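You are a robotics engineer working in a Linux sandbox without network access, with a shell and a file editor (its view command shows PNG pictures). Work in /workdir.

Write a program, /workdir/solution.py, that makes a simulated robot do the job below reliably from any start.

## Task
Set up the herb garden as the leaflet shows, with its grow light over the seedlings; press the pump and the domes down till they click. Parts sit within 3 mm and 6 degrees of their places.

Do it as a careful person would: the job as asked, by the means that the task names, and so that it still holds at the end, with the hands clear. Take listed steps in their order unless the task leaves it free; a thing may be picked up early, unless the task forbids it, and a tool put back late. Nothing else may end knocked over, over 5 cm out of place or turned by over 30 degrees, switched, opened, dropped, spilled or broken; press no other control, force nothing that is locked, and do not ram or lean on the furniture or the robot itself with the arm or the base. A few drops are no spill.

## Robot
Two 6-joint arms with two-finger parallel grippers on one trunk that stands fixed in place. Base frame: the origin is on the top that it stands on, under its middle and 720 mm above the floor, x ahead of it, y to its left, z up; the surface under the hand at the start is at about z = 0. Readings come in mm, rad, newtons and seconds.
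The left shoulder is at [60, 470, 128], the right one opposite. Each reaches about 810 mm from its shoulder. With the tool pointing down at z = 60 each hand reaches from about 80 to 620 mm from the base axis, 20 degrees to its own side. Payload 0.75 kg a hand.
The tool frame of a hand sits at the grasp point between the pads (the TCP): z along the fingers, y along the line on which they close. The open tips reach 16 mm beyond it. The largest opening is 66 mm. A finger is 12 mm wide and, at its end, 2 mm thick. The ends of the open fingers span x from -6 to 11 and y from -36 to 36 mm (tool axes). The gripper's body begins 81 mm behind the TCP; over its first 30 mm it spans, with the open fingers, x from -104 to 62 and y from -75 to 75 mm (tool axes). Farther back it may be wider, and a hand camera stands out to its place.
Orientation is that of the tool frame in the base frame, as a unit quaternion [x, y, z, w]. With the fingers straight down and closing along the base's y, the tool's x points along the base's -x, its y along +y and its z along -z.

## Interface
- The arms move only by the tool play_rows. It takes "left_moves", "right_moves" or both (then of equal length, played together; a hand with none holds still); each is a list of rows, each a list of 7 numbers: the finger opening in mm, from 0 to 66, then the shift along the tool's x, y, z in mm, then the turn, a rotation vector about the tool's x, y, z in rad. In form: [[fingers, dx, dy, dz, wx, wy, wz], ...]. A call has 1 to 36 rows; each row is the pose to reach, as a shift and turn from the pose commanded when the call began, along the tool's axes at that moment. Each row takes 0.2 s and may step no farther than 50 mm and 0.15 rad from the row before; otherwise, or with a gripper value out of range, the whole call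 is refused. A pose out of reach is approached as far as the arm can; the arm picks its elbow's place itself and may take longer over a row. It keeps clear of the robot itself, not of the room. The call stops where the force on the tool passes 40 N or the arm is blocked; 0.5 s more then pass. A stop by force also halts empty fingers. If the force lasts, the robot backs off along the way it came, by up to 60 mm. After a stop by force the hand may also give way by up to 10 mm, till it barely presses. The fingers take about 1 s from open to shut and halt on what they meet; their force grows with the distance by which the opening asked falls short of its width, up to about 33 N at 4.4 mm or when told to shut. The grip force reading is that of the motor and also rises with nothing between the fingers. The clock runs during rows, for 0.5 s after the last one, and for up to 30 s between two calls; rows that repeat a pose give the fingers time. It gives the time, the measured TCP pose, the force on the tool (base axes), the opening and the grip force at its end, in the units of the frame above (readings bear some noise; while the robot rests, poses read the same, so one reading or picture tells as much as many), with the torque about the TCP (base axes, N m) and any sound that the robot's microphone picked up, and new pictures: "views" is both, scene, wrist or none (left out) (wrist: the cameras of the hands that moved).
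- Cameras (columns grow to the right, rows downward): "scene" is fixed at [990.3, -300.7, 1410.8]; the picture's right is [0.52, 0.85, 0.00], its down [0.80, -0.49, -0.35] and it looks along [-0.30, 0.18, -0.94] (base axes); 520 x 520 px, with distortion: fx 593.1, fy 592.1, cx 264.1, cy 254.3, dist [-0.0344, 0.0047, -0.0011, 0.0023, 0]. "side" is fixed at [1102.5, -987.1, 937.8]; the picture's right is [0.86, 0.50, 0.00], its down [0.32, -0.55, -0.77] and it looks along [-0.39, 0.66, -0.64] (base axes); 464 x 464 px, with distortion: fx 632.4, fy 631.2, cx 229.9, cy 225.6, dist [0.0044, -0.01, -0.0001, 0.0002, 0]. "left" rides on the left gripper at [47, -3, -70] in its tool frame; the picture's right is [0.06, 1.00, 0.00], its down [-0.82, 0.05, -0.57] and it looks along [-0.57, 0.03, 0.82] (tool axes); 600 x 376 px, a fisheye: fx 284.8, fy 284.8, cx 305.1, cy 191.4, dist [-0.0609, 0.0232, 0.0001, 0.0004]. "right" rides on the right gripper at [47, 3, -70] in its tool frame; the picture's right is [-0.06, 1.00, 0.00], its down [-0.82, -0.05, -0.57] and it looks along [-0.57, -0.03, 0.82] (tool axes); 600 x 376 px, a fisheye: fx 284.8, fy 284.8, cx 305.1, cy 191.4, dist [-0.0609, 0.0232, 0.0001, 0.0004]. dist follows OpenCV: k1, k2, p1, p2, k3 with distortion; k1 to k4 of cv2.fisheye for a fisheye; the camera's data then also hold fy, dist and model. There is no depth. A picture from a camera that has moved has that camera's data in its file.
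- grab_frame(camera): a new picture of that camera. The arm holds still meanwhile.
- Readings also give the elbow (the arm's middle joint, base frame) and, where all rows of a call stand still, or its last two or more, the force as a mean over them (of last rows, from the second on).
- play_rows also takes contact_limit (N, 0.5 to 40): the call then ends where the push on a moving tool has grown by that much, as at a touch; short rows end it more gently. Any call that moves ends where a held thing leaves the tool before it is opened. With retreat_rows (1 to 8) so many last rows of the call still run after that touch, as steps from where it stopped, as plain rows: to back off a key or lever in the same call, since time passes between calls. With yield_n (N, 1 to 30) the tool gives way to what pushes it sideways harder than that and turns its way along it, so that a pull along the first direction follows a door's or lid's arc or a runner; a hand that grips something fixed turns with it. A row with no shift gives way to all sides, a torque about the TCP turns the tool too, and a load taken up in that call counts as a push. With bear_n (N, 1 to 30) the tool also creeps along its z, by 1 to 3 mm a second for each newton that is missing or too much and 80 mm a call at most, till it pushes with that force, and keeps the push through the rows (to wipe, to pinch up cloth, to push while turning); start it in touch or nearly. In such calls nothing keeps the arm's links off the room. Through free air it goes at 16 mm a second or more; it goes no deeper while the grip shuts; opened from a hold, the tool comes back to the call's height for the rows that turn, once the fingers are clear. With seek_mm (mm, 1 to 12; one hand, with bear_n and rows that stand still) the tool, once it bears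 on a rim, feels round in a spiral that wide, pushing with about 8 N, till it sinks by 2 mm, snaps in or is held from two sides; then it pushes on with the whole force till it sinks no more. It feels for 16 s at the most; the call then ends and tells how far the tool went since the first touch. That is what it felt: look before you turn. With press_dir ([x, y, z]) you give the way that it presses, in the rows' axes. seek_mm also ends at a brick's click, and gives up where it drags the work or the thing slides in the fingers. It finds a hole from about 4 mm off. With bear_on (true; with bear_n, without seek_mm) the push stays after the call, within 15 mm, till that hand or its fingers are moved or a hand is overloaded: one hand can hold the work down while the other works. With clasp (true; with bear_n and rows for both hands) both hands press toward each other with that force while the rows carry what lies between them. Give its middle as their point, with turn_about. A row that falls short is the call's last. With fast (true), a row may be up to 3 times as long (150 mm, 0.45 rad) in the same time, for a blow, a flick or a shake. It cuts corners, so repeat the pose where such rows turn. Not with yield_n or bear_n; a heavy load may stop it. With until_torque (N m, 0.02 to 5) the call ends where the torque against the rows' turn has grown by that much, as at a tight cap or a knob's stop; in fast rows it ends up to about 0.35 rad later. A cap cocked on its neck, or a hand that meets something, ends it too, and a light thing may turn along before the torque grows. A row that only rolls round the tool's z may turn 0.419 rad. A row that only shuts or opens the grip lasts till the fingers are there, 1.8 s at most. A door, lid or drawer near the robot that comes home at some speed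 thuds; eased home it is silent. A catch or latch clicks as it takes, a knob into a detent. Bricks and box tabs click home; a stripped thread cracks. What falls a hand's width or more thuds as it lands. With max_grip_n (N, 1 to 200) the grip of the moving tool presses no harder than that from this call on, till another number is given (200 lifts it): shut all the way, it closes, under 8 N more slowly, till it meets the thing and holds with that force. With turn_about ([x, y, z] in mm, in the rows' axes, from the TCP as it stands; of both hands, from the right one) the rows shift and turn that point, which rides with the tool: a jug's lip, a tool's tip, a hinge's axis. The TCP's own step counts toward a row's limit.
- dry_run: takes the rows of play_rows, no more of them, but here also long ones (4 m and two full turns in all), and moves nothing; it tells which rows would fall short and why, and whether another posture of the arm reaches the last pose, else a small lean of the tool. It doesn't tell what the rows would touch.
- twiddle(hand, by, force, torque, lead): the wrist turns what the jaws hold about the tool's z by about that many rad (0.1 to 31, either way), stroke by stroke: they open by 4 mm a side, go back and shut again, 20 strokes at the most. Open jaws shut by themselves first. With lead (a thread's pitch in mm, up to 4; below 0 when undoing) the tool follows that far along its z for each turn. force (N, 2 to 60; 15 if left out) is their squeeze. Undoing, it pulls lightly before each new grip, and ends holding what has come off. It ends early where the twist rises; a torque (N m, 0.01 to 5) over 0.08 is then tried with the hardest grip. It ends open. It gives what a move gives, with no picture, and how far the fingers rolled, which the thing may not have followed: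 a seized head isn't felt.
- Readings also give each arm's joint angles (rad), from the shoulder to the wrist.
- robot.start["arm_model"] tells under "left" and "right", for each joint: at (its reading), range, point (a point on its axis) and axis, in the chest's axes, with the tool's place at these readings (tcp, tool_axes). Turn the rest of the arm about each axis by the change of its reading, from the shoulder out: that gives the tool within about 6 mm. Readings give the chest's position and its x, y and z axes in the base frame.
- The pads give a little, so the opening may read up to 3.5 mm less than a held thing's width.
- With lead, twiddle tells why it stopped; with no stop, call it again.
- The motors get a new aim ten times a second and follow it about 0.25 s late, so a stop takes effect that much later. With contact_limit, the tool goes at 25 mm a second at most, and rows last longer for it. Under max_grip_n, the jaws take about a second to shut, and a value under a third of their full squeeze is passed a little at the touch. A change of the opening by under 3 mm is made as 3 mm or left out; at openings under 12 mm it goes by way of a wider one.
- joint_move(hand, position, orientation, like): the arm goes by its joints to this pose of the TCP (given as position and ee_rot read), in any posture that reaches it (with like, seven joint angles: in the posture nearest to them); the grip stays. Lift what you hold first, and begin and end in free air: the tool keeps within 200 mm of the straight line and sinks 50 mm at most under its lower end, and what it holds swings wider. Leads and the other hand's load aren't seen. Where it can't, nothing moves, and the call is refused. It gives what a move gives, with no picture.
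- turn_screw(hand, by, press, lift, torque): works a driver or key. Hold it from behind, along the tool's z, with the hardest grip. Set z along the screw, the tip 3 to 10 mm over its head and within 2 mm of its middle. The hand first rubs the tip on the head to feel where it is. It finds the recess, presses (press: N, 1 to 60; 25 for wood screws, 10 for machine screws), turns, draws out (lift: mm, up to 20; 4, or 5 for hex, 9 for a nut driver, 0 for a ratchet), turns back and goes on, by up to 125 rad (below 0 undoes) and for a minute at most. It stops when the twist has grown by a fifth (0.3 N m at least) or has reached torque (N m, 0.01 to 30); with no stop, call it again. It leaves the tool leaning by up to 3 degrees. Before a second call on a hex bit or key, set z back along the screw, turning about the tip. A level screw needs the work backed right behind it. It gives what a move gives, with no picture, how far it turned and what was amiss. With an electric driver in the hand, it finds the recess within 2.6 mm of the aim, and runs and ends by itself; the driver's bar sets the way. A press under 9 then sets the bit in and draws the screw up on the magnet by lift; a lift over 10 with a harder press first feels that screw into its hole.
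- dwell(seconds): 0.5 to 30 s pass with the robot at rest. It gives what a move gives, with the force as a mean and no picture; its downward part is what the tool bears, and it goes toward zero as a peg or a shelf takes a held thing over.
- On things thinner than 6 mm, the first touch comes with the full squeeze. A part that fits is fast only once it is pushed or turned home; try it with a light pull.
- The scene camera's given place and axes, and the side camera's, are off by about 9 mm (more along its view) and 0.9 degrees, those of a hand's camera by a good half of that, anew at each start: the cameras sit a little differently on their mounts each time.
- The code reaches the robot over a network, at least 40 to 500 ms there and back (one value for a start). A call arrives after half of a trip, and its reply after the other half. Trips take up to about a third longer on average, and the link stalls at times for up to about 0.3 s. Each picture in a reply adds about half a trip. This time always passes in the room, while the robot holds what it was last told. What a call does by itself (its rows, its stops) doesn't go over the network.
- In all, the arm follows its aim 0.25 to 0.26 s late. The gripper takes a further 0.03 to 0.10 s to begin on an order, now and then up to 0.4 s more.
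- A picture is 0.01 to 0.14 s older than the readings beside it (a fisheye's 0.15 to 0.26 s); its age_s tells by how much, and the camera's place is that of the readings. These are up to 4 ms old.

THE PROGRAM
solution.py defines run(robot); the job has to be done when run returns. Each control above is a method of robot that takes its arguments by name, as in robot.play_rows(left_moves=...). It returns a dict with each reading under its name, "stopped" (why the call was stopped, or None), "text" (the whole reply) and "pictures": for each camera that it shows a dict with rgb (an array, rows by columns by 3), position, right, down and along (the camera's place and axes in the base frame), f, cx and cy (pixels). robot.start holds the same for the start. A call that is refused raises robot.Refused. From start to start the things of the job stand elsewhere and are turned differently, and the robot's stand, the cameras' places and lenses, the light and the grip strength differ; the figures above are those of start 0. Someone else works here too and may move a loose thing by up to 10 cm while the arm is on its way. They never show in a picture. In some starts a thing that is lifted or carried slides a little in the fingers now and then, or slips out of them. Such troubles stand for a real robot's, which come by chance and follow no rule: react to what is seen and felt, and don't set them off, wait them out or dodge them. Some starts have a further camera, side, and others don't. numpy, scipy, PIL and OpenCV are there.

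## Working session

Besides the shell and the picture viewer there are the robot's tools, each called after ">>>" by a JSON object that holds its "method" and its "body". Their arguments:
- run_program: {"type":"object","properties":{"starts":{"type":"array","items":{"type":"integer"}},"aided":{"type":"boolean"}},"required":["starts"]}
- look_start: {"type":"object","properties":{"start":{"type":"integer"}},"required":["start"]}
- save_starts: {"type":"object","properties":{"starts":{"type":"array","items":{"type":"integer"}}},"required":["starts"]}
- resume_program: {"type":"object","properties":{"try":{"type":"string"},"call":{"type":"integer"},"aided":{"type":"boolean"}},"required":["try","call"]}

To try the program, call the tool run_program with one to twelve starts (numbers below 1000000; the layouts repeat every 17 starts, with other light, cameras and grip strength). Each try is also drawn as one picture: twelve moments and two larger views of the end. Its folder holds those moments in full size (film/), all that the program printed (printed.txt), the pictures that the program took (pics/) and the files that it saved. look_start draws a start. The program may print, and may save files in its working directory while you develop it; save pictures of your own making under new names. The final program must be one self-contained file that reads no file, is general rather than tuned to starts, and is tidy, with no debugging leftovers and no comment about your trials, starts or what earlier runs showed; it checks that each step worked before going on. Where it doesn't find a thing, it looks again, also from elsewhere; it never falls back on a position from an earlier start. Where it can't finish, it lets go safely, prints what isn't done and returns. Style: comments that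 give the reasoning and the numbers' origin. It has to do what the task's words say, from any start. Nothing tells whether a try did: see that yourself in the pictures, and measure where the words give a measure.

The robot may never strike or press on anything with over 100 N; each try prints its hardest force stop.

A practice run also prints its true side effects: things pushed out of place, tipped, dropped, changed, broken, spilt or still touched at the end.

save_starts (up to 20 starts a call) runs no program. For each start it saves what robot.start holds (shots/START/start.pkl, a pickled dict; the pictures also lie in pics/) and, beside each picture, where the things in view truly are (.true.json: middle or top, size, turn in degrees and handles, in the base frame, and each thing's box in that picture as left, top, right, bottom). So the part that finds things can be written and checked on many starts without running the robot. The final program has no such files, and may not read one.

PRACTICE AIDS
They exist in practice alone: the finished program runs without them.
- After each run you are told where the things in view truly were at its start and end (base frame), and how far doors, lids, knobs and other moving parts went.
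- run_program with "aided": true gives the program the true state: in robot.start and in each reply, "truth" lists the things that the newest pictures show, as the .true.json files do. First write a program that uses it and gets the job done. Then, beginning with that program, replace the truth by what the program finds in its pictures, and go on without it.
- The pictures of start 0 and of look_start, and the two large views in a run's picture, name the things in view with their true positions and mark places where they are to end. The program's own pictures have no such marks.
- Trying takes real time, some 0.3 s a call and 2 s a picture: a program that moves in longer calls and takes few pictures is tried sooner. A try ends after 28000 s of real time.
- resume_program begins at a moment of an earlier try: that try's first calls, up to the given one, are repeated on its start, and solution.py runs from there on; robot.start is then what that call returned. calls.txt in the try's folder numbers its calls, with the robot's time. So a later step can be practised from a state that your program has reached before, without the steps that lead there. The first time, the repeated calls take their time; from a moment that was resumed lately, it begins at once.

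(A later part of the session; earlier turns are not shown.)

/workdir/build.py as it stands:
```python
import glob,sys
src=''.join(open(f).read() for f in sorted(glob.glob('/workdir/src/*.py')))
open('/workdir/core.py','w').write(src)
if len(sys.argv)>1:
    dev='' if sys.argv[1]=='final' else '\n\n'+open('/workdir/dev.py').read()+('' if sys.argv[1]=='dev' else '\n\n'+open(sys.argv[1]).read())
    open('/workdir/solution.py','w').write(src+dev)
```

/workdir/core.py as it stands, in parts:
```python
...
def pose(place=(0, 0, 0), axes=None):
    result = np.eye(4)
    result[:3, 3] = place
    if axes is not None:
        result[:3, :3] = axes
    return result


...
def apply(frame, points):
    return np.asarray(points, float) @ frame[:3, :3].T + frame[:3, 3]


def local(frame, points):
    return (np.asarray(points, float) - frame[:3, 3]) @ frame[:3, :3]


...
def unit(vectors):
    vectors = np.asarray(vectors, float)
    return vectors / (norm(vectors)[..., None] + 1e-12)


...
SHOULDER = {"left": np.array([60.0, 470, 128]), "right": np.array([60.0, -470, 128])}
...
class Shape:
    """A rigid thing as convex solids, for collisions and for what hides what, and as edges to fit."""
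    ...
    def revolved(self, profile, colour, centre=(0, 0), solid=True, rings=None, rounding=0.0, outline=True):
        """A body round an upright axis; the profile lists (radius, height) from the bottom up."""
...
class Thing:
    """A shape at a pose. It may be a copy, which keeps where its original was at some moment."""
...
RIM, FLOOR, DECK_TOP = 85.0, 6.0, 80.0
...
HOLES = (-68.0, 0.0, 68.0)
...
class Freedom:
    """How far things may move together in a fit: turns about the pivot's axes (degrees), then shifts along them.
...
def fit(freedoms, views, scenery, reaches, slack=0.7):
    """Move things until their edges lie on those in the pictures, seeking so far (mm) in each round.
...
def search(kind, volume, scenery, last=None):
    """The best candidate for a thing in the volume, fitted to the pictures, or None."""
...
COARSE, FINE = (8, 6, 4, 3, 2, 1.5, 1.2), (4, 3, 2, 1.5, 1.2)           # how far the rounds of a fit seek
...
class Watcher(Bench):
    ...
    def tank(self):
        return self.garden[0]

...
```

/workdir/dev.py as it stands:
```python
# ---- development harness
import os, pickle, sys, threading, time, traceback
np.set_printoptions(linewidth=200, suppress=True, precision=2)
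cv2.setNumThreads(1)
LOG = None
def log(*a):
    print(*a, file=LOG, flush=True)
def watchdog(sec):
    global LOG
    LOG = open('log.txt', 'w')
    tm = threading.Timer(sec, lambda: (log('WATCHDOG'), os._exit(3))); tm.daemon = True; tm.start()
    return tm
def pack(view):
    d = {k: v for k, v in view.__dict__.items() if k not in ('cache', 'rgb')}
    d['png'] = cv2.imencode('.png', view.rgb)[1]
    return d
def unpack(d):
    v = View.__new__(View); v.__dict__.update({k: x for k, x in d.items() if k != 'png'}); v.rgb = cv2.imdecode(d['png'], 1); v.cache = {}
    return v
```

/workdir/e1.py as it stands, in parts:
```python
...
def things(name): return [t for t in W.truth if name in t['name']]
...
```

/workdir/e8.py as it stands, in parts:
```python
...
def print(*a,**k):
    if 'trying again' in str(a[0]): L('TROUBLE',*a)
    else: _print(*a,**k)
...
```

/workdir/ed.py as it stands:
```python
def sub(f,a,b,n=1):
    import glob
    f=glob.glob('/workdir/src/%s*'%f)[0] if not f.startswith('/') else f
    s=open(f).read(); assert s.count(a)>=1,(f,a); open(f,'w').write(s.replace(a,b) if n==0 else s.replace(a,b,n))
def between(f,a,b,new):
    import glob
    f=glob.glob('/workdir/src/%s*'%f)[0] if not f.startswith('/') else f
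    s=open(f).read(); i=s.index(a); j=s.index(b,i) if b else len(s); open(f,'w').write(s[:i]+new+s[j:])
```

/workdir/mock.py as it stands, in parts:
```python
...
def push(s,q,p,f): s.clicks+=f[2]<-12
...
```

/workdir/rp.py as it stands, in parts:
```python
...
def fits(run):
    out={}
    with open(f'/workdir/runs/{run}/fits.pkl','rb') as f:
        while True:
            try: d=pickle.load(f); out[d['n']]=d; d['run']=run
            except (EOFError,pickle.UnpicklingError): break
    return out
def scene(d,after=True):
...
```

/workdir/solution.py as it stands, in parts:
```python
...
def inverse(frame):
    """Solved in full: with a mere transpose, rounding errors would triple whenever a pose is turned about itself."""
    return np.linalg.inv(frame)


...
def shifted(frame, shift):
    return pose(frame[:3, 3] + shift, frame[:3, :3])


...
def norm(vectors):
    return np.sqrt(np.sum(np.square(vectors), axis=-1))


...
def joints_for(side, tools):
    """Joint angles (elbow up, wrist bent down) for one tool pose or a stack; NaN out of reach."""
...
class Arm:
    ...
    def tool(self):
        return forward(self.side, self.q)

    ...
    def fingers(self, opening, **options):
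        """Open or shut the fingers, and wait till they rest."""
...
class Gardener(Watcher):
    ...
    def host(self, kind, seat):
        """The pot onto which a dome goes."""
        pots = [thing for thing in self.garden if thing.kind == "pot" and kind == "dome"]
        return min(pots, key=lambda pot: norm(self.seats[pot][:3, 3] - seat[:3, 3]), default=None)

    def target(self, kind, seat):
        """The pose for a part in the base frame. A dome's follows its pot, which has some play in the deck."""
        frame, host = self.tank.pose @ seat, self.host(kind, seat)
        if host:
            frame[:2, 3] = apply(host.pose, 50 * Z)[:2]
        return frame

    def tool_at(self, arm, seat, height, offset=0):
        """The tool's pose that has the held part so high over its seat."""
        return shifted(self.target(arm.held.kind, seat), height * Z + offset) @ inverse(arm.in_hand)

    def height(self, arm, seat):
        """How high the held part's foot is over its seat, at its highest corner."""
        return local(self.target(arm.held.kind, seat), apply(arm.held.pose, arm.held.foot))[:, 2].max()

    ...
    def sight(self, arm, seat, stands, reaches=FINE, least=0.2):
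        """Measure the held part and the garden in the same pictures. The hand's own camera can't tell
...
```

View /tmp/o.png

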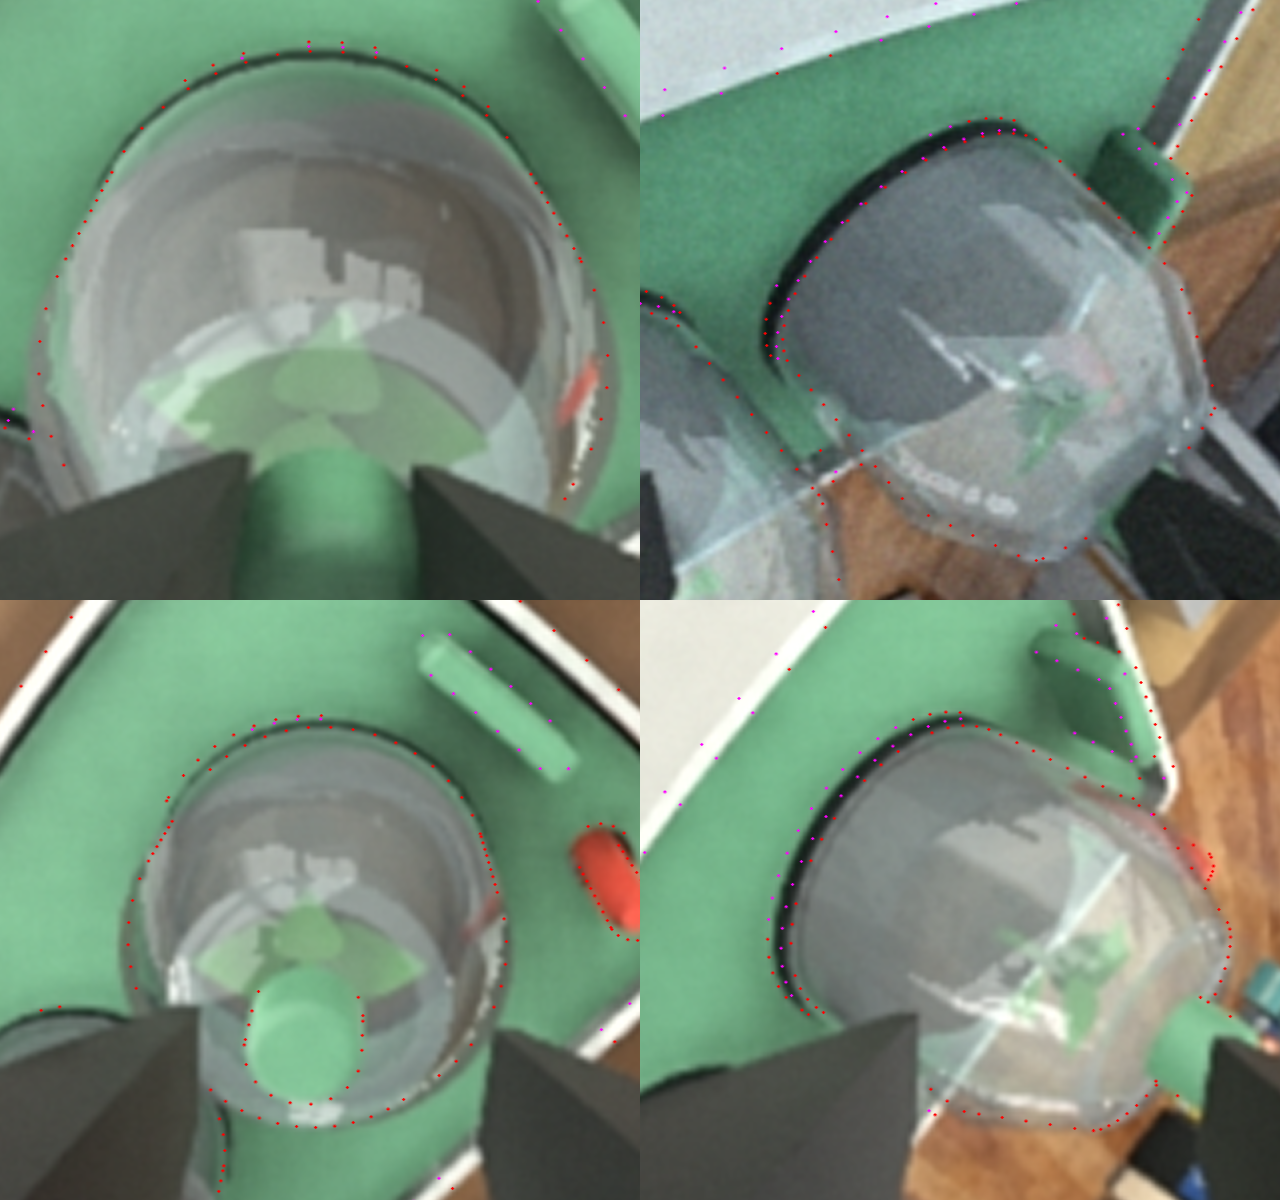

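```bash
cd /workdir && cat src/50_shapes* | sed -n 1,158p; sed -n 95,258p src/80_survey*
```

```text
# ------------------------------------------------------------------ shapes

COLOURS = ["dark", "white", "glass", "peat", "mint", "leaf", "red", "blue", "paper", "metal"]


class Shape:
    """A rigid thing as convex solids, for collisions and for what hides what, and as edges to fit."""

    def __init__(self):
        self.planes = np.zeros((0, 4))      # outward normal and offset of each face, solid by solid
        self.starts = []                    # each solid's first face
        self.colours = []                   # and its colour
        self.corners = np.zeros((0, 3))
        self.skin = np.zeros((0, 3))        # points on the surface, for when the thing is moved
        # For each point on an edge: place, direction, the two faces' normals, the radius of its
        # rounding, colour, the solid that it belongs to, and whether it shows only as an outline.
        self.edges = np.zeros((0, 16))

    def solid(self, corners, colour="dark", pitch=10):
        hull = ConvexHull(corners)
        self.starts.append(len(self.planes))
        self.colours.append(COLOURS.index(colour))
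        self.planes = np.vstack([self.planes, np.unique(hull.equations.round(4), axis=0)])
        self.corners = np.vstack([self.corners, corners])
        points = []
        for a, b, c in hull.points[hull.simplices]:
            count = int(max(norm(b - a), norm(c - a), norm(c - b)) / pitch * 2) + 1
            i, j = np.triu_indices(count + 1)
            points.append(a + np.outer(i, b - a) / count + np.outer(count - j, c - a) / count)
        points = np.vstack([hull.points[hull.vertices], *points])
        self.skin = np.vstack([self.skin, points[np.unique(np.round(points / pitch), axis=0, return_index=True)[1]]])
        return self

    def edge(self, points, direction, normal_a, normal_b, colour, rounding=0.0, smooth=False, owner=None):
        vectors = np.broadcast_arrays(points, direction, normal_a, normal_b)
        rest = [rounding, COLOURS.index(colour), len(self.starts) - 1 if owner is None else owner, smooth]
        self.edges = np.vstack([self.edges, np.c_[np.hstack(vectors), np.tile(rest, (len(points), 1))]])

    def box(self, low, high, colour="dark", rounding=0.0, solid=True, spacing=None, pitch=10):
        ends = np.array([low, high], float)
        if solid:
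            self.solid(np.array(list(itertools.product(*ends.T))), colour, pitch)
        for along in range(3) if spacing else ():
            length = ends[1, along] - ends[0, along]
            count = max(1, round((length - 2 * rounding) / spacing))
            for side_a, side_b in itertools.product((0, 1), repeat=2):
                a, b = (along + 1) % 3, (along + 2) % 3
                normal_a, normal_b = np.eye(3)[a] * (2 * side_a - 1), np.eye(3)[b] * (2 * side_b - 1)
                points = np.zeros((count, 3))
                points[:, along] = ends[0, along] + rounding + (length - 2 * rounding) * (np.arange(count) + 0.5) / count
                points[:, a], points[:, b] = ends[side_a, a], ends[side_b, b]
                self.edge(points - rounding * (normal_a + normal_b), np.eye(3)[along], normal_a, normal_b,
                          colour, rounding, owner=None if solid else -1)
        return self

    def revolved(self, profile, colour, centre=(0, 0), solid=True, rings=None, rounding=0.0, outline=True):
        """A body round an upright axis; the profile lists (radius, height) from the bottom up."""
        profile, centre = np.array(profile, float), np.r_[centre, 0]
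        if solid:
            angles = np.arange(12) * np.pi / 6
            self.solid(np.array([centre + [1.02 * r * np.cos(a), 1.02 * r * np.sin(a), z] for r, z in profile for a in angles]), colour)
        owner = None if solid else -1
        slopes = unit(np.diff(profile, axis=0))
        normals = np.vstack([[0, -1], slopes[:, ::-1] * [1, -1], [0, 1]])

        def spun(vector, angles):
            return np.c_[vector[0] * np.cos(angles), vector[0] * np.sin(angles), np.full(len(angles), vector[1])]

        for k in range(len(profile)) if rings is None else rings:
            count = int(np.clip(2.5 * profile[k, 0], 16, 48))
            angles = np.arange(count) * 2 * np.pi / count
            inset = rounding * (normals[k] + normals[k + 1]) / (1 + normals[k] @ normals[k + 1])
            self.edge(centre + spun(profile[k] - inset, angles), spun([1, 0], angles + np.pi / 2), spun(normals[k], angles),
                      spun(normals[k + 1], angles), colour, rounding, 0 < k < len(profile) - 1, owner)
        angles = np.arange(36) * np.pi / 18
        for k, slope in enumerate(slopes if outline else ()):
            count = round(norm(profile[k + 1] - profile[k]) / 3.5)
            for share in (np.arange(count) + 0.5) / max(count, 1):
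                self.edge(centre + spun(profile[k] + share * (profile[k + 1] - profile[k]), angles), spun(slope, angles),
                          spun(normals[k + 1], angles - np.pi / 36), spun(normals[k + 1], angles + np.pi / 36), colour, 0, True, owner)
        return self

    def round_hole(self, centre, radius, face, colour):
        """The rim of a hole in a face that looks up (1) or down (-1)."""
        count = int(np.clip(2.5 * radius, 16, 40))
        angles = np.arange(count) * 2 * np.pi / count
        out = np.c_[np.cos(angles), np.sin(angles), np.zeros(count)]
        self.edge(centre + radius * out, np.cross(Z, out), -out, face * Z, colour)
        return self

    def walls(self, centre, inner, outer, height, colour, spacing, foot=False):
        """Four walls round a hole, given by their half widths. The rounded corners give no edges, and the
        foot does only where another colour begins."""
        for out in (X, -X, Y, -Y):
            along = np.cross(Z, out)
            near, far, length = np.abs(out[:2]) @ inner, np.abs(out[:2]) @ outer, np.abs(along[:2]) @ inner
            self.solid(np.array([centre + a * out + b * along + c * Z for a in (near, far) for c in (0, height)
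                                 for b in (-length - far + near, length + far - near)]), colour)
            count = int(2 * length / spacing)
            row = centre + np.outer((2 * np.arange(count) + 1) / count - 1, along) * (length - 0.4 * spacing)
            for (reach, side), (level, face) in itertools.product(((near, -out), (far, out)), ((height, Z), (0, -Z))[:1 + foot]):
                self.edge(row + reach * out + level * Z, along, side, face, colour)
        return self

    def distance(self, points):
        """At least how far points lie outside the shape."""
        return np.maximum.reduceat(points @ self.planes[:, :3].T + self.planes[:, 3], self.starts, axis=-1).min(-1)

    def crossings(self, eye, points):
        """Where the lines from the eye (0) through the points (1) enter each solid; inf for a miss."""
        slope = (points - eye) @ self.planes[:, :3].T + 1e-9
        at = -(self.planes[:, :3] @ eye + self.planes[:, 3]) / slope
        enter = np.maximum.reduceat(np.where(slope < 0, at, 0), self.starts, axis=1)
        leave = np.minimum.reduceat(np.where(slope > 0, at, np.inf), self.starts, axis=1)
        return np.where(enter < leave, enter, np.inf)


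class Thing:
    """A shape at a pose. It may be a copy, which keeps where its original was at some moment."""

    def __init__(self, kind, frame, shape=None, original=None):
        self.kind, self.pose, self.original = kind, frame, original or self
        self.shape = shape or SHAPES[kind]
        self.shown = 0          # how many points of its outline the pictures of the last fit could show
        self.support = 0.0      # the share of them that they bore out
        self.supports = []      # the same picture by picture; near 1 where one shows little of it
        self.low, self.high = self.shape.corners.min(0), self.shape.corners.max(0)
        self.middle = (self.low + self.high) / 2
        self.radius = norm(self.shape.corners - self.middle).max()

    @property
    def centre(self):
        return apply(self.pose, self.middle)

    @property
    def corners(self):
        return apply(self.pose, self.shape.corners)

    @property
    def foot(self):
        """The corners of its underside, in its own frame."""
        return self.shape.corners[self.shape.corners[:, 2] < 1]

    def distance(self, points, cap):
        """How far the points lie outside; only distances under the cap are worked out."""
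        result = np.full(points.shape[:-1], float(cap))
        own = local(self.pose, points)
        near = ((own > self.low - cap) & (own < self.high + cap)).all(-1)
        if near.any():
            result[near] = np.minimum(self.shape.distance(own[near]), cap)
        return result

    def in_sight_lines(self, eye, points):
        rays, to_middle = unit(points - eye), self.centre - eye
        along = np.maximum(rays @ to_middle, 0)
        return to_middle @ to_middle - along ** 2 < self.radius ** 2
            arm.follow(path)

    def park(self, arm):
        """Take an arm out of the other one's way."""
        goal = round_trip_posture(arm.side, 5, 330, 270, 0, 10, np.clip(arm.q[5] / DEG, -120, 120) * (1 if arm.side == "right" else -1))
        if np.abs(goal - arm.q)[:5].max() > 0.05:
            path = self.route(arm, goal)
            if path is None:
                raise Trouble(f"the {arm.side} arm can't get clear")
            arm.follow(path)

    def look(self, arm):
        view = View(arm.side, self.robot.grab_frame(camera=arm.side)["pictures"][arm.side])
        view.q = arm.reading
        view.cover = [Thing("fingers", arm.tool, hand_shape(round(arm.opening), False)), *self.other(arm).pieces()]
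        view.cover += [Thing(thing.kind, thing.pose, original=thing) for thing in self.things if self.holder(thing)]
        arm.locate(view)
        return view

    def take_stand(self, arm, subject, points, distance, earlier, steep):
        """Go where the camera sees a subject's points from a new side, further off if need be; tells whether there was a way."""
        for stretch in (1, 1.5):
            for goal in itertools.islice(self.vantages(arm, subject, points, distance * stretch, earlier, steep), 3):
                path = self.route(arm, goal)
                if path:
                    arm.follow(path)
                    return True
        return False

    def study(self, arm, subject, points, distance, count, earlier=(), steep=0.6):
        """The earlier views and so many more of a subject's points, as far as there is a way."""
        views = list(earlier)
        for _ in range(count):
            if self.take_stand(arm, subject, points, distance, views, steep):
                views.append(self.look(arm))
        return views

    def look_round(self, shuffle):
        """Pictures of the whole table from the free hands; with shuffle, from other places than before."""
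        views = []
        for arm in self.arms.values():
            if arm.held:
                continue
            for stop in ROUND_TRIP:
                stop = stop + shuffle * self.random.uniform([-6, -40, 0, -15, -12, -25], [6, 40, 30, 15, 8, 25])
                goal = round_trip_posture(arm.side, *stop)
                path = np.isfinite(strain(goal)) and self.arm_gaps(arm, [goal])[0] > MARGIN and self.route(arm, goal)
                if path:
                    arm.follow(path)
                    views.append(self.look(arm))
            self.park(arm)
        return views

    def calibrate(self, views):
        mounts = {side: arm.mount for side, arm in self.arms.items()}
        errors = adjust(views, [features(view, free_pixels(view)) for view in views], mounts)
        for side, arm in self.arms.items():
            own = [view for view in views if view.name == side]
            arm.errors, arm.cast = errors[side], colour_cast(own)
            for view in own:
                arm.locate(view)
                view.cache.clear()

    def survey(self):
        """Calibrate the arms and find everything on the table."""
        # Until then the arms keep over a slab as high as the parts, and off the places where leaflet and chair can be.
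        self.things = [block("unknown", *corners) for corners in (
            ((150, -700, 0), (720, 700, 125)), ((0, -350, 0), (190, 350, 270)), ((270, -1000, 0), (365, -490, 165)))]
        for arm in self.arms.values():
            self.park(arm)
        views = []
        for attempt in range(3):
            views = views[-34:] + self.look_round(shuffle=attempt > 0)
            self.calibrate(views)
            volume, found = Volume(views, TABLE_LOW, TABLE_HIGH, BOARD / 2), []
            for kind, count in STOCK.items():
                for _ in range(count):
                    thing = search(kind, volume, found)
                    if thing:
                        found.append(thing)
                        volume.take_out(thing)
            missing = [kind for kind, count in STOCK.items() if sum(thing.kind == kind for thing in found) < count]
            if not missing:
                break
        else:
            raise Trouble("can't find: " + ", ".join(missing))
        self.garden = [thing for thing in found if thing.kind == "tank"]
        self.table, self.first_place = self.tank.pose[2, 3], self.tank.centre
        # The back of a chair stands against the table's right end.
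        edge = min(right_edge(views, self.table), min(thing.corners[:, 1].min() for thing in found))
        self.things = found + [block("chair", (275, -1100, -50), (362, edge + 8, 165))]

    def refit(self, thing, views, reaches=COARSE):
        """Fit a thing to new pictures, the tank with all that is in it, and give the verdict. If they don't bear it out,
        nothing changes."""
        group = self.garden if thing is self.tank else [thing]
        before = [member.pose for member in group]
        tilt = {"tank": 0.3, "deck": 2, "light": 2}.get(thing.kind, 6)
        lean = np.cross(thing.pose[:3, 2], Z)
        if thing.kind in ROUND and thing.pose[2, 2] > np.cos(5 * DEG):       # what nearly stands upright most likely does
            thing.pose, tilt = pose(thing.centre) @ pose(axes=turn(lean)) @ pose(-thing.centre) @ thing.pose, 1.5
        fit([Freedom(group, pose(thing.centre), [tilt, tilt, 5, 4, 4, 3])], views, self.scenery, reaches)
        if verdict(thing):
            set_way_round(thing, views, self.scenery)
            return True
        for member, frame in zip(group, before):
            member.pose = frame
        return verdict(thing)

    def inspect(self, arm, thing):
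        """Measure a thing with the camera of the arm that is to work on it, since the two arms disagree by some
        millimetres. Whatever has gone from its place, there or close by, is sought. Gives the views."""
        views = self.study(arm, thing, some_points(thing), 110 + 0.6 * thing.radius, 2)
        if not self.refit(thing, views):
            views = self.study(arm, thing, some_points(thing), 150 + 0.6 * thing.radius, 1, views)
            found = self.refit(thing, views)
            if found is None or (self.holder(thing) and not found):
                raise Trouble(f"the {thing.kind} can't be seen well")
            if not found:
                self.find_again(thing)
                raise Trouble(f"the {thing.kind} was not where it had been")
        for other in self.scenery:
            if other is not thing and other.kind in LEVEL and other not in self.garden and norm(other.centre - thing.centre) < 160 + other.radius:
                shown = presence(other, views, self.scenery)
                if shown is not None and shown < 0.25:
                    self.find_again(other)
        return views

    def find_again(self, thing):
        """Seek a thing that was moved or has fallen: round its last place, then further off, then all over the table."""
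        group = self.garden if thing is self.tank else [thing]
        kind = "closed tank" if any(member.kind == "deck" for member in group[1:]) else thing.kind
        place, views = np.r_[thing.centre[:2], self.table + 20], []
        self.things = [other for other in self.things if other not in group]
        # Meanwhile the arms keep out of where it may be: 100 mm round, as far as another worker would move it.
        half = (thing.high - thing.low).max() / 2 + 100
        top = self.table + 25 + (max(member.corners[:, 2].max() for member in group) if thing is self.tank else min(thing.high[2], 105))
        try:
            with self.keeping_off([block("unknown", place - [half, half, 20], np.r_[place[:2] + half, top])]):
                for reach in (half + 30, half + 200, 1000):
                    if reach < 1000:
                        arm = min(self.arms.values(), key=lambda arm: norm(SHOULDER[arm.side] - place) + 300 * bool(arm.held))
                        if not self.other(arm).held:
                            self.park(self.other(arm))
                        ring = place + 0.4 * reach * np.array([X, Y, -X, -Y, 0 * X])
                        views = self.study(arm, thing, ring, 190 + 0.3 * reach, 4, views, steep=0.4)
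                    else:
                        views += self.look_round(shuffle=True)
                    spaces = [(np.maximum(place[:2] - reach, TABLE_LOW), np.minimum(place[:2] + reach, TABLE_HIGH), BOARD / 2)]
                    if thing is not self.tank:      # it may also lie on the garden
                        spaces.append((self.tank.corners.min(0)[:2] - 40, self.tank.corners.max(0)[:2] + 40, DECK_TOP))
                    for low, high, base in spaces:
                        volume = Volume(views, low, high, self.table + base)
                        for other in self.scenery:
                            volume.take_out(other)
                        found = search(kind, volume, self.scenery, thing.pose if reach < 1000 else None)
                        if found:
                            move = found.pose @ inverse(thing.pose)
                            for member in group:
                                member.pose = move @ member.pose
                            return
        finally:
            self.things += group
        raise Lost(f"can't find the {thing.kind} again")
```

```bash
cd /workdir && cat > /tmp/d3.py <<'E'
import re,glob,sys,numpy as np
from rp import *
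def covered(b,g,k):
    n=lambda on,r=None:dict(rings=r) if on else dict(rings=[],outline=False)
    return (Shape().revolved([(27.5,-3),(27.5,0)],'dark',**n(b)).revolved([(26.5,0),(26.5,30),(18.3,47.4),(10,50)],'glass',**n(g,[1,2]))
            .revolved([(6.8,50),(6.8,61.5)],'mint',rounding=1,**n(k)))
SH=dict(B=covered(1,0,0),G=covered(0,1,0),K=covered(0,0,1),BK=covered(1,0,1),A=covered(1,1,1))
def measure(d,shape,which=None,slack=1.5):
    V,S,FR=scene(d); garden=FR[0].things; tank=garden[0]; dome=FR[1].things[0]
    for v,c in zip(V,d['cams']): v.pose=c
    if which is not None: V=[V[i] for i in which]
    x=min(HOLES,key=lambda x:abs(local(tank.pose,dome.centre)[0]-x))
    inner=[t for t in garden if t.kind in('pot','seedling','dome') and abs(local(tank.pose,t.centre)[0]-x)<20]+[dome]
    C=Thing('covered',tank.pose@pose((x,0,83)),shape)
    S=[t for t in S if t not in inner]+[C]
    for v in V: v.cover=[c for c in v.cover if c.kind!='dome']
    deck=[t for t in garden if t.kind=='deck']
    fit([Freedom([tank,C]+deck,pose(apply(tank.pose,RIM*Z)),[.2,.2,.5,1.5,1.5,.8]),Freedom(deck,deck[0].pose,[.01,.01,.3,.8,.8,.1]),Freedom([C],C.pose,[.01,.01,.01,2,2,.1])],V,S,FINE,slack)
    return local(tank.pose,C.pose[:3,3])[:2]-[x,0],C.support,local(tank.pose,deck[0].pose[:3,3])[:2]
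if __name__=='__main__':
    F=fits(sys.argv[1])
    for n in map(int,sys.argv[2:]):
        print(n,[v['n'] for v in F[n]['views']])
        for k,s in SH.items():
            print('  ',k,*['%s %.2f d%s |'%(o.round(1),su,de.round(1)) for o,su,de in (measure(F[n],s,w) for w in(None,[0],[1]))])
E
grep -B1 "CENTRE\|FINAL" runs/025_start2010/log.txt | grep -o "fit#[0-9]*\|CENTRE.*\|FINAL.*"; grep -B2 CENTRE runs/025_start2010/log.txt | grep -o "fit#[0-9]*"; ./py /tmp/d3.py 025_start2010 $(grep -B2 "CENTRE" runs/025_start2010/log.txt | grep -o "fit#[0-9]*" | tr -d 'fit#') $(grep -B1 "FINAL" runs/025_start2010/log.txt | grep -o "fit#[0-9]*" | tr -d 'fit#')
```

```text
CENTRE dome [1.5 0.6 3.3] pot [ -0.    0.1 -43. ] tool [467.4  23.  149.4]
fit#16
FINAL dome [2. 1.]
CENTRE dome [-2.1 -0.4  0.4] pot [  0.1  -0.1 -42.9] tool [473.9  88.7 152. ]
CENTRE dome [-1.   0.6  0.5] pot [ -0.    0.1 -43. ] tool [472.5  89.4 152.2]
fit#35
FINAL dome [-0.3  0.1]
CENTRE dome [ 0.2  0.1 -0.1] pot [ -0.1  -0.1 -42.9] tool [472.9 156.  151.2]
fit#51
FINAL dome [ 0.4 -1.5]
fit#15
fit#31
fit#34
fit#50
15 [610, 611]
   B [0.3 0.7] 0.16 d[-0.6  0.4] | [0. 0.] 0.00 d[-0.6  0.4] | [0.3 0.6] 0.16 d[-0.7  0.1] |
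   G [ 0.7 -0.4] 0.69 d[-0.6  0.4] | [ 0.9 -0.5] 0.71 d[-0.7  0.4] | [0.1 0.2] 0.64 d[-0.7  0.1] |
   K [1.  0.8] 0.72 d[-0.7  0.4] | [1.  0.8] 0.65 d[-0.7  0.4] | [-0.   0.5] 0.51 d[-0.7  0.1] |
   BK [1.  0.8] 0.53 d[-0.6  0.4] | [1.  0.8] 0.65 d[-0.7  0.4] | [0.2 0.6] 0.32 d[-0.7  0.1] |
   A [1.4 0. ] 0.62 d[-0.7  0.4] | [ 1.2 -0.4] 0.68 d[-0.7  0.4] | [0.3 0.5] 0.59 d[-0.7  0.1] |
31 [654, 655]
   B [-0.9 -0.6] 0.17 d[-0.6 -0.3] | [-1.1 -0.4] 0.22 d[-0.5 -0.2] | [-0.5 -0.6] 0.08 d[-0.7 -0.2] |
   G [-1.2  0.1] 0.67 d[-0.6 -0.2] | [-1.7 -0.3] 0.56 d[-0.5 -0.2] | [-0.9 -0.2] 0.74 d[-0.7 -0.2] |
   K [-0.1  0.3] 0.49 d[-0.6 -0.2] | [0.  0.3] 0.40 d[-0.7 -0.2] | [ 0. -0.] 0.00 d[-0.7 -0.2] |
   BK [-0.6 -0.3] 0.29 d[-0.6 -0.2] | [-0.2 -0.1] 0.31 d[-0.7 -0.2] | [-0.5 -0.6] 0.08 d[-0.7 -0.2] |
   A [-1.2 -0.1] 0.56 d[-0.6 -0.2] | [-1.  0.] 0.48 d[-0.7 -0.2] | [-0.7 -0.6] 0.61 d[-0.7 -0.2] |
34 [658, 659]
   B [-0.2  0.3] 0.36 d[-0.7 -0.2] | [-0.5  0.4] 0.24 d[-0.6 -0.3] | [0.  0.1] 0.35 d[-0.7 -0.2] |
   G [-0.2  1.1] 0.63 d[-0.7 -0.2] | [-1.2  0.5] 0.57 d[-0.6 -0.2] | [0.2 0.5] 0.71 d[-0.7 -0.1] |
   K [0.7 1.2] 0.49 d[-0.7 -0.2] | [0.7 1.2] 0.49 d[-0.7 -0.2] | [-0.  0.] 0.00 d[-0.7 -0.1] |
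   BK [0.1 0.7] 0.34 d[-0.6 -0.3] | [-0.1  0.9] 0.31 d[-0.6 -0.3] | [0.  0.1] 0.35 d[-0.7 -0.2] |
   A [-0.3  1. ] 0.57 d[-0.6 -0.2] | [-0.5  1.1] 0.45 d[-0.6 -0.2] | [0.2 0.3] 0.67 d[-0.7 -0.1] |
50 [701, 702]
   B [-0.7 -0.7] 0.25 d[-1.1 -0.6] | [-1.8  0.3] 0.14 d[-1.  -0.6] | [-0.2 -0.7] 0.46 d[-0.8 -0.2] |
   G [ 0.1 -0. ] 0.71 d[-1.1 -0.6] | [0.2 0.1] 0.62 d[-1.1 -0.6] | [-0.2  0.2] 0.70 d[-0.8 -0.3] |
   K [ 0.1 -0. ] 0.50 d[-1.1 -0.6] | [ 0.1 -0. ] 0.50 d[-1.1 -0.6] | [-0.  0.] 0.00 d[-0.8 -0.3] |
   BK [-0.3 -0.5] 0.34 d[-1.1 -0.6] | [-1.6 -0.3] 0.25 d[-1.  -0.6] | [-0.2 -0.7] 0.46 d[-0.8 -0.2] |
   A [ 0.1 -0.1] 0.58 d[-1.1 -0.6] | [0.2 0. ] 0.47 d[-1.1 -0.6] | [-0.  -0.3] 0.69 d[-0.8 -0.2] |
16 [617, 619]
   B [1.2 0.5] 0.28 d[-0.9  0.4] | [0.6 0.1] 0.15 d[-1.   0.4] | [1.  0.3] 0.36 d[-0.6 -0. ] |
   G [2.  0.3] 0.65 d[-0.9  0.4] | [ 0.1 -1. ] 0.58 d[-1.   0.4] | [1.5 0.8] 0.64 d[-0.6 -0. ] |
   K [1.2 1.4] 0.77 d[-0.8  0.4] | [1.2 1.6] 0.74 d[-1.   0.4] | [1.3 0.7] 0.68 d[-0.6 -0. ] |
   BK [1.2 1.1] 0.53 d[-0.8  0.4] | [1.2 1.6] 0.47 d[-1.   0.4] | [1.4 0.7] 0.60 d[-0.6 -0. ] |
   A [1.5 1. ] 0.62 d[-0.8  0.4] | [ 1.  -1.4] 0.48 d[-1.1  0.4] | [1.5 0.8] 0.67 d[-0.6 -0. ] |
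35 [665, 668]
   B [ 0.3 -0.2] 0.43 d[-0.8 -0.1] | [-0.3  0.6] 0.32 d[-0.8 -0.1] | [ 0.5 -1. ] 0.48 d[-0.7 -0.1] |
   G [ 0.2 -0.1] 0.70 d[-0.9 -0.3] | [ 0.6 -0.2] 0.73 d[-0.8 -0.1] | [-0.6  0.8] 0.55 d[-0.7 -0.1] |
   K [-0.3  0.7] 0.77 d[-0.8 -0.2] | [0.2 0.3] 0.53 d[-0.8 -0.1] | [-0.5  0.9] 0.75 d[-0.7 -0.1] |
   BK [-0.3  0.3] 0.55 d[-0.8 -0.1] | [-0.3  0.5] 0.45 d[-0.8 -0.1] | [-0.3  0.2] 0.59 d[-0.7 -0.1] |
   A [ 0.1 -0.1] 0.65 d[-0.8 -0.2] | [ 0.2 -0. ] 0.62 d[-0.8 -0.1] | [-0.2  0.1] 0.63 d[-0.7 -0.1] |
51 [708, 710]
   B [-0.  -1.6] 0.30 d[-1.1 -0.1] | [ 0.1 -0.2] 0.08 d[-1.  -0.1] | [ 0.  -1.5] 0.50 d[-0.9 -0.1] |
   G [ 0.6 -1.3] 0.78 d[-1.1 -0.1] | [ 0.9 -1.3] 0.75 d[-1.  -0.1] | [-0.1  0. ] 0.75 d[-0.9 -0.1] |
   K [ 0.5 -1.2] 0.71 d[-1.1 -0.1] | [ 0.7 -1.1] 0.68 d[-1.  -0.1] | [-0.1  0. ] 0.32 d[-0.9 -0.1] |
   BK [ 0.4 -1.5] 0.47 d[-1.  -0.1] | [ 0.7 -1.1] 0.40 d[-1.  -0.1] | [ 0.2 -1.6] 0.52 d[-0.9 -0.1] |
   A [ 0.6 -1.4] 0.65 d[-1.  -0.2] | [ 0.8 -1.2] 0.60 d[-1.  -0.1] | [ 0.1 -1.4] 0.69 d[-0.9 -0.1] |
```

```bash
cd /workdir && cat > /tmp/d4.py <<'E'
import re,glob,numpy as np,pickle
from rp import *
num=lambda s:np.array([float(x) for x in re.findall(r'-?\d+\.?\d*',s)])
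rows=[]
for f in sorted(glob.glob('/workdir/runs/02[123]*/log.txt')):
    run=f.split('/')[-2]; F=fits(run); step=None; R={x:{} for x in HOLES}
    def rel(d,k,z):
        T={i:b for i,(_,a,b) in d['things'].items()}
        tank=T[d['freedoms'][0][0][0]]; p=apply(T[d['freedoms'][k][0][0]],z*Z)
        o=local(tank,p)[:2]; xx=min(HOLES,key=lambda x:abs(o[0]-x)); o=o-[xx,0]
        r=unit(p[:2]-SHOULDER['left'][:2]); t=np.array([-r[1],r[0]]); ob=(tank[:3,:3]@np.r_[o,0])[:2]
        return xx,np.array([ob@r,ob@t])
    for l in open(f):
        m=re.search(r'step (\d+) (\w+)',l)
        if m: step=m.group(2)
        m=re.search(r'fit#(\d+)',l)
        if m: last=int(m.group(1))
        if step=='dome' and '=sight' in l: x,o=rel(F[last],2,50); R[x]['host']=o
        if step=='dome' and '=lower' in l: R[x]['low']=num(l.split('[')[1])
        if '=sits True' in l and step in('pot','seedling','dome'):
            x,o=rel(F[last],1,dict(pot=45,seedling=54,dome=25)[step]); R[x][step]=o
    for x in HOLES:
        if all(k in R[x] for k in('pot','seedling','host','dome')): rows.append(np.r_[R[x]['pot'],R[x]['seedling'],R[x]['host'],R[x]['dome']])
rows=np.array(rows); np.set_printoptions(linewidth=150,suppress=True)
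print(len(rows),'pot r,t | seedling r,t | host r,t | dome r,t'); print(rows.mean(0).round(2)); print(rows.std(0).round(2)); print(np.corrcoef(rows.T).round(2))
E
./py /tmp/d4.py; grep -n "def parting" -A8 src/70*; grep -n "def lift_for" -A12 src/70*
```

```text
61 pot r,t | seedling r,t | host r,t | dome r,t
[-0.07 -0.24  0.2  -0.16 -0.01 -0.02 -0.77 -0.07]
[0.71 0.76 1.   0.96 0.55 0.35 1.05 0.8 ]
[[ 1.    0.05  0.26 -0.01  0.31 -0.01  0.21 -0.26]
 [ 0.05  1.   -0.08  0.27 -0.12  0.25 -0.11  0.17]
 [ 0.26 -0.08  1.   -0.04  0.53  0.1   0.43 -0.22]
 [-0.01  0.27 -0.04  1.   -0.01  0.42 -0.05  0.13]
 [ 0.31 -0.12  0.53 -0.01  1.    0.26  0.44 -0.  ]
 [-0.01  0.25  0.1   0.42  0.26  1.    0.07  0.43]
 [ 0.21 -0.11  0.43 -0.05  0.44  0.07  1.   -0.13]
 [-0.26  0.17 -0.22  0.13 -0.    0.43 -0.13  1.  ]]
212:def parting(kind, width):
213-    """How far the fingers open in the garden, where there is little room. The light leans a little once it is free."""
214-    return opening_for(width) if kind == "light" else min(OPEN, width + 9)
215-
216-
217-def cramp(gap):
218-    """The cost of having only so much room round the hand."""
219-    return 1.2 * ramp(gap, 9, 1)
220-
200:def lift_for(kind, grasp, width):
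201-    """How far above its place a part has to be let go, for the fingers' sake."""
202-    if kind not in GUARD:
203-        return 0.0
204-    return max(0.0, GUARD[kind] + 3 - apply(grasp, hand_shape(round(width), False).corners)[:, 2].min())
205-
206-
207-BACK = 35.0         # a hand comes at a part from this far back, and leaves the same way
208-BACKED = pose(-BACK * Z)
209-LIFT = 25.0
210-
211-
212-def parting(kind, width):
```

```bash
cd /workdir && cat > /tmp/p2.py <<'E'
from ed import sub
sub('90','''        # The catches take up to 25 N, and''','''        # Under a hard push the hand slides 1 mm toward its shoulder and would drag a dome's pot along; so it is aimed further out.
        out = unit((arm.tool[:3, 3] - SHOULDER[arm.side]) * [1, 1, 0]) * (kind == "dome")
        # The catches take up to 25 N, and''')
sub('90','''                arm.push(joints_for(arm.side, self.tool_at(arm, seat, self.height(arm, seat), offset)), arm.held.pose[:3, 3], -force * Z)
''','''                aim = self.tool_at(arm, seat, self.height(arm, seat), offset + out)
                arm.push(joints_for(arm.side, aim), arm.held.pose[:3, 3], -force * Z)
''')
sub('90','''        dome, pot = arm.held, self.host("dome", seat)
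        for _ in range(4):
            pot.pose = shifted(pot.pose, (dome.pose - pot.pose)[:3, 3] * [1, 1, 0])
            self.sight(arm, seat, stands)
            miss = (self.tank.pose @ seat - (dome.pose + pot.pose) / 2)[:3, 3] * [1, 1, 0]
            if not 1 < norm(miss) < 5:
                return
''','''        # The push may have moved the dome in the fingers.
        arm.in_hand = arm.gripped = inverse(arm.tool) @ self.target("dome", seat)
        for _ in range(3):
            self.sight(arm, seat, stands)
            miss = (self.tank.pose @ seat - arm.held.pose)[:3, 3] * [1, 1, 0]
            if not 1.4 < norm(miss) < 5:
                return
''')
E
./py /tmp/p2.py; python3 build.py e5.py && grep -n "RESUME=\|STOP_AFTER=" solution.py && timeout 500 python3 mock.py 0 2>&1 | tail -3
```

```text
2508:RESUME=None   # path of a checkpoint
2509:STOP_AFTER=99
0 done in 14 calls 535 pics 185 t 828 cpu 21
```

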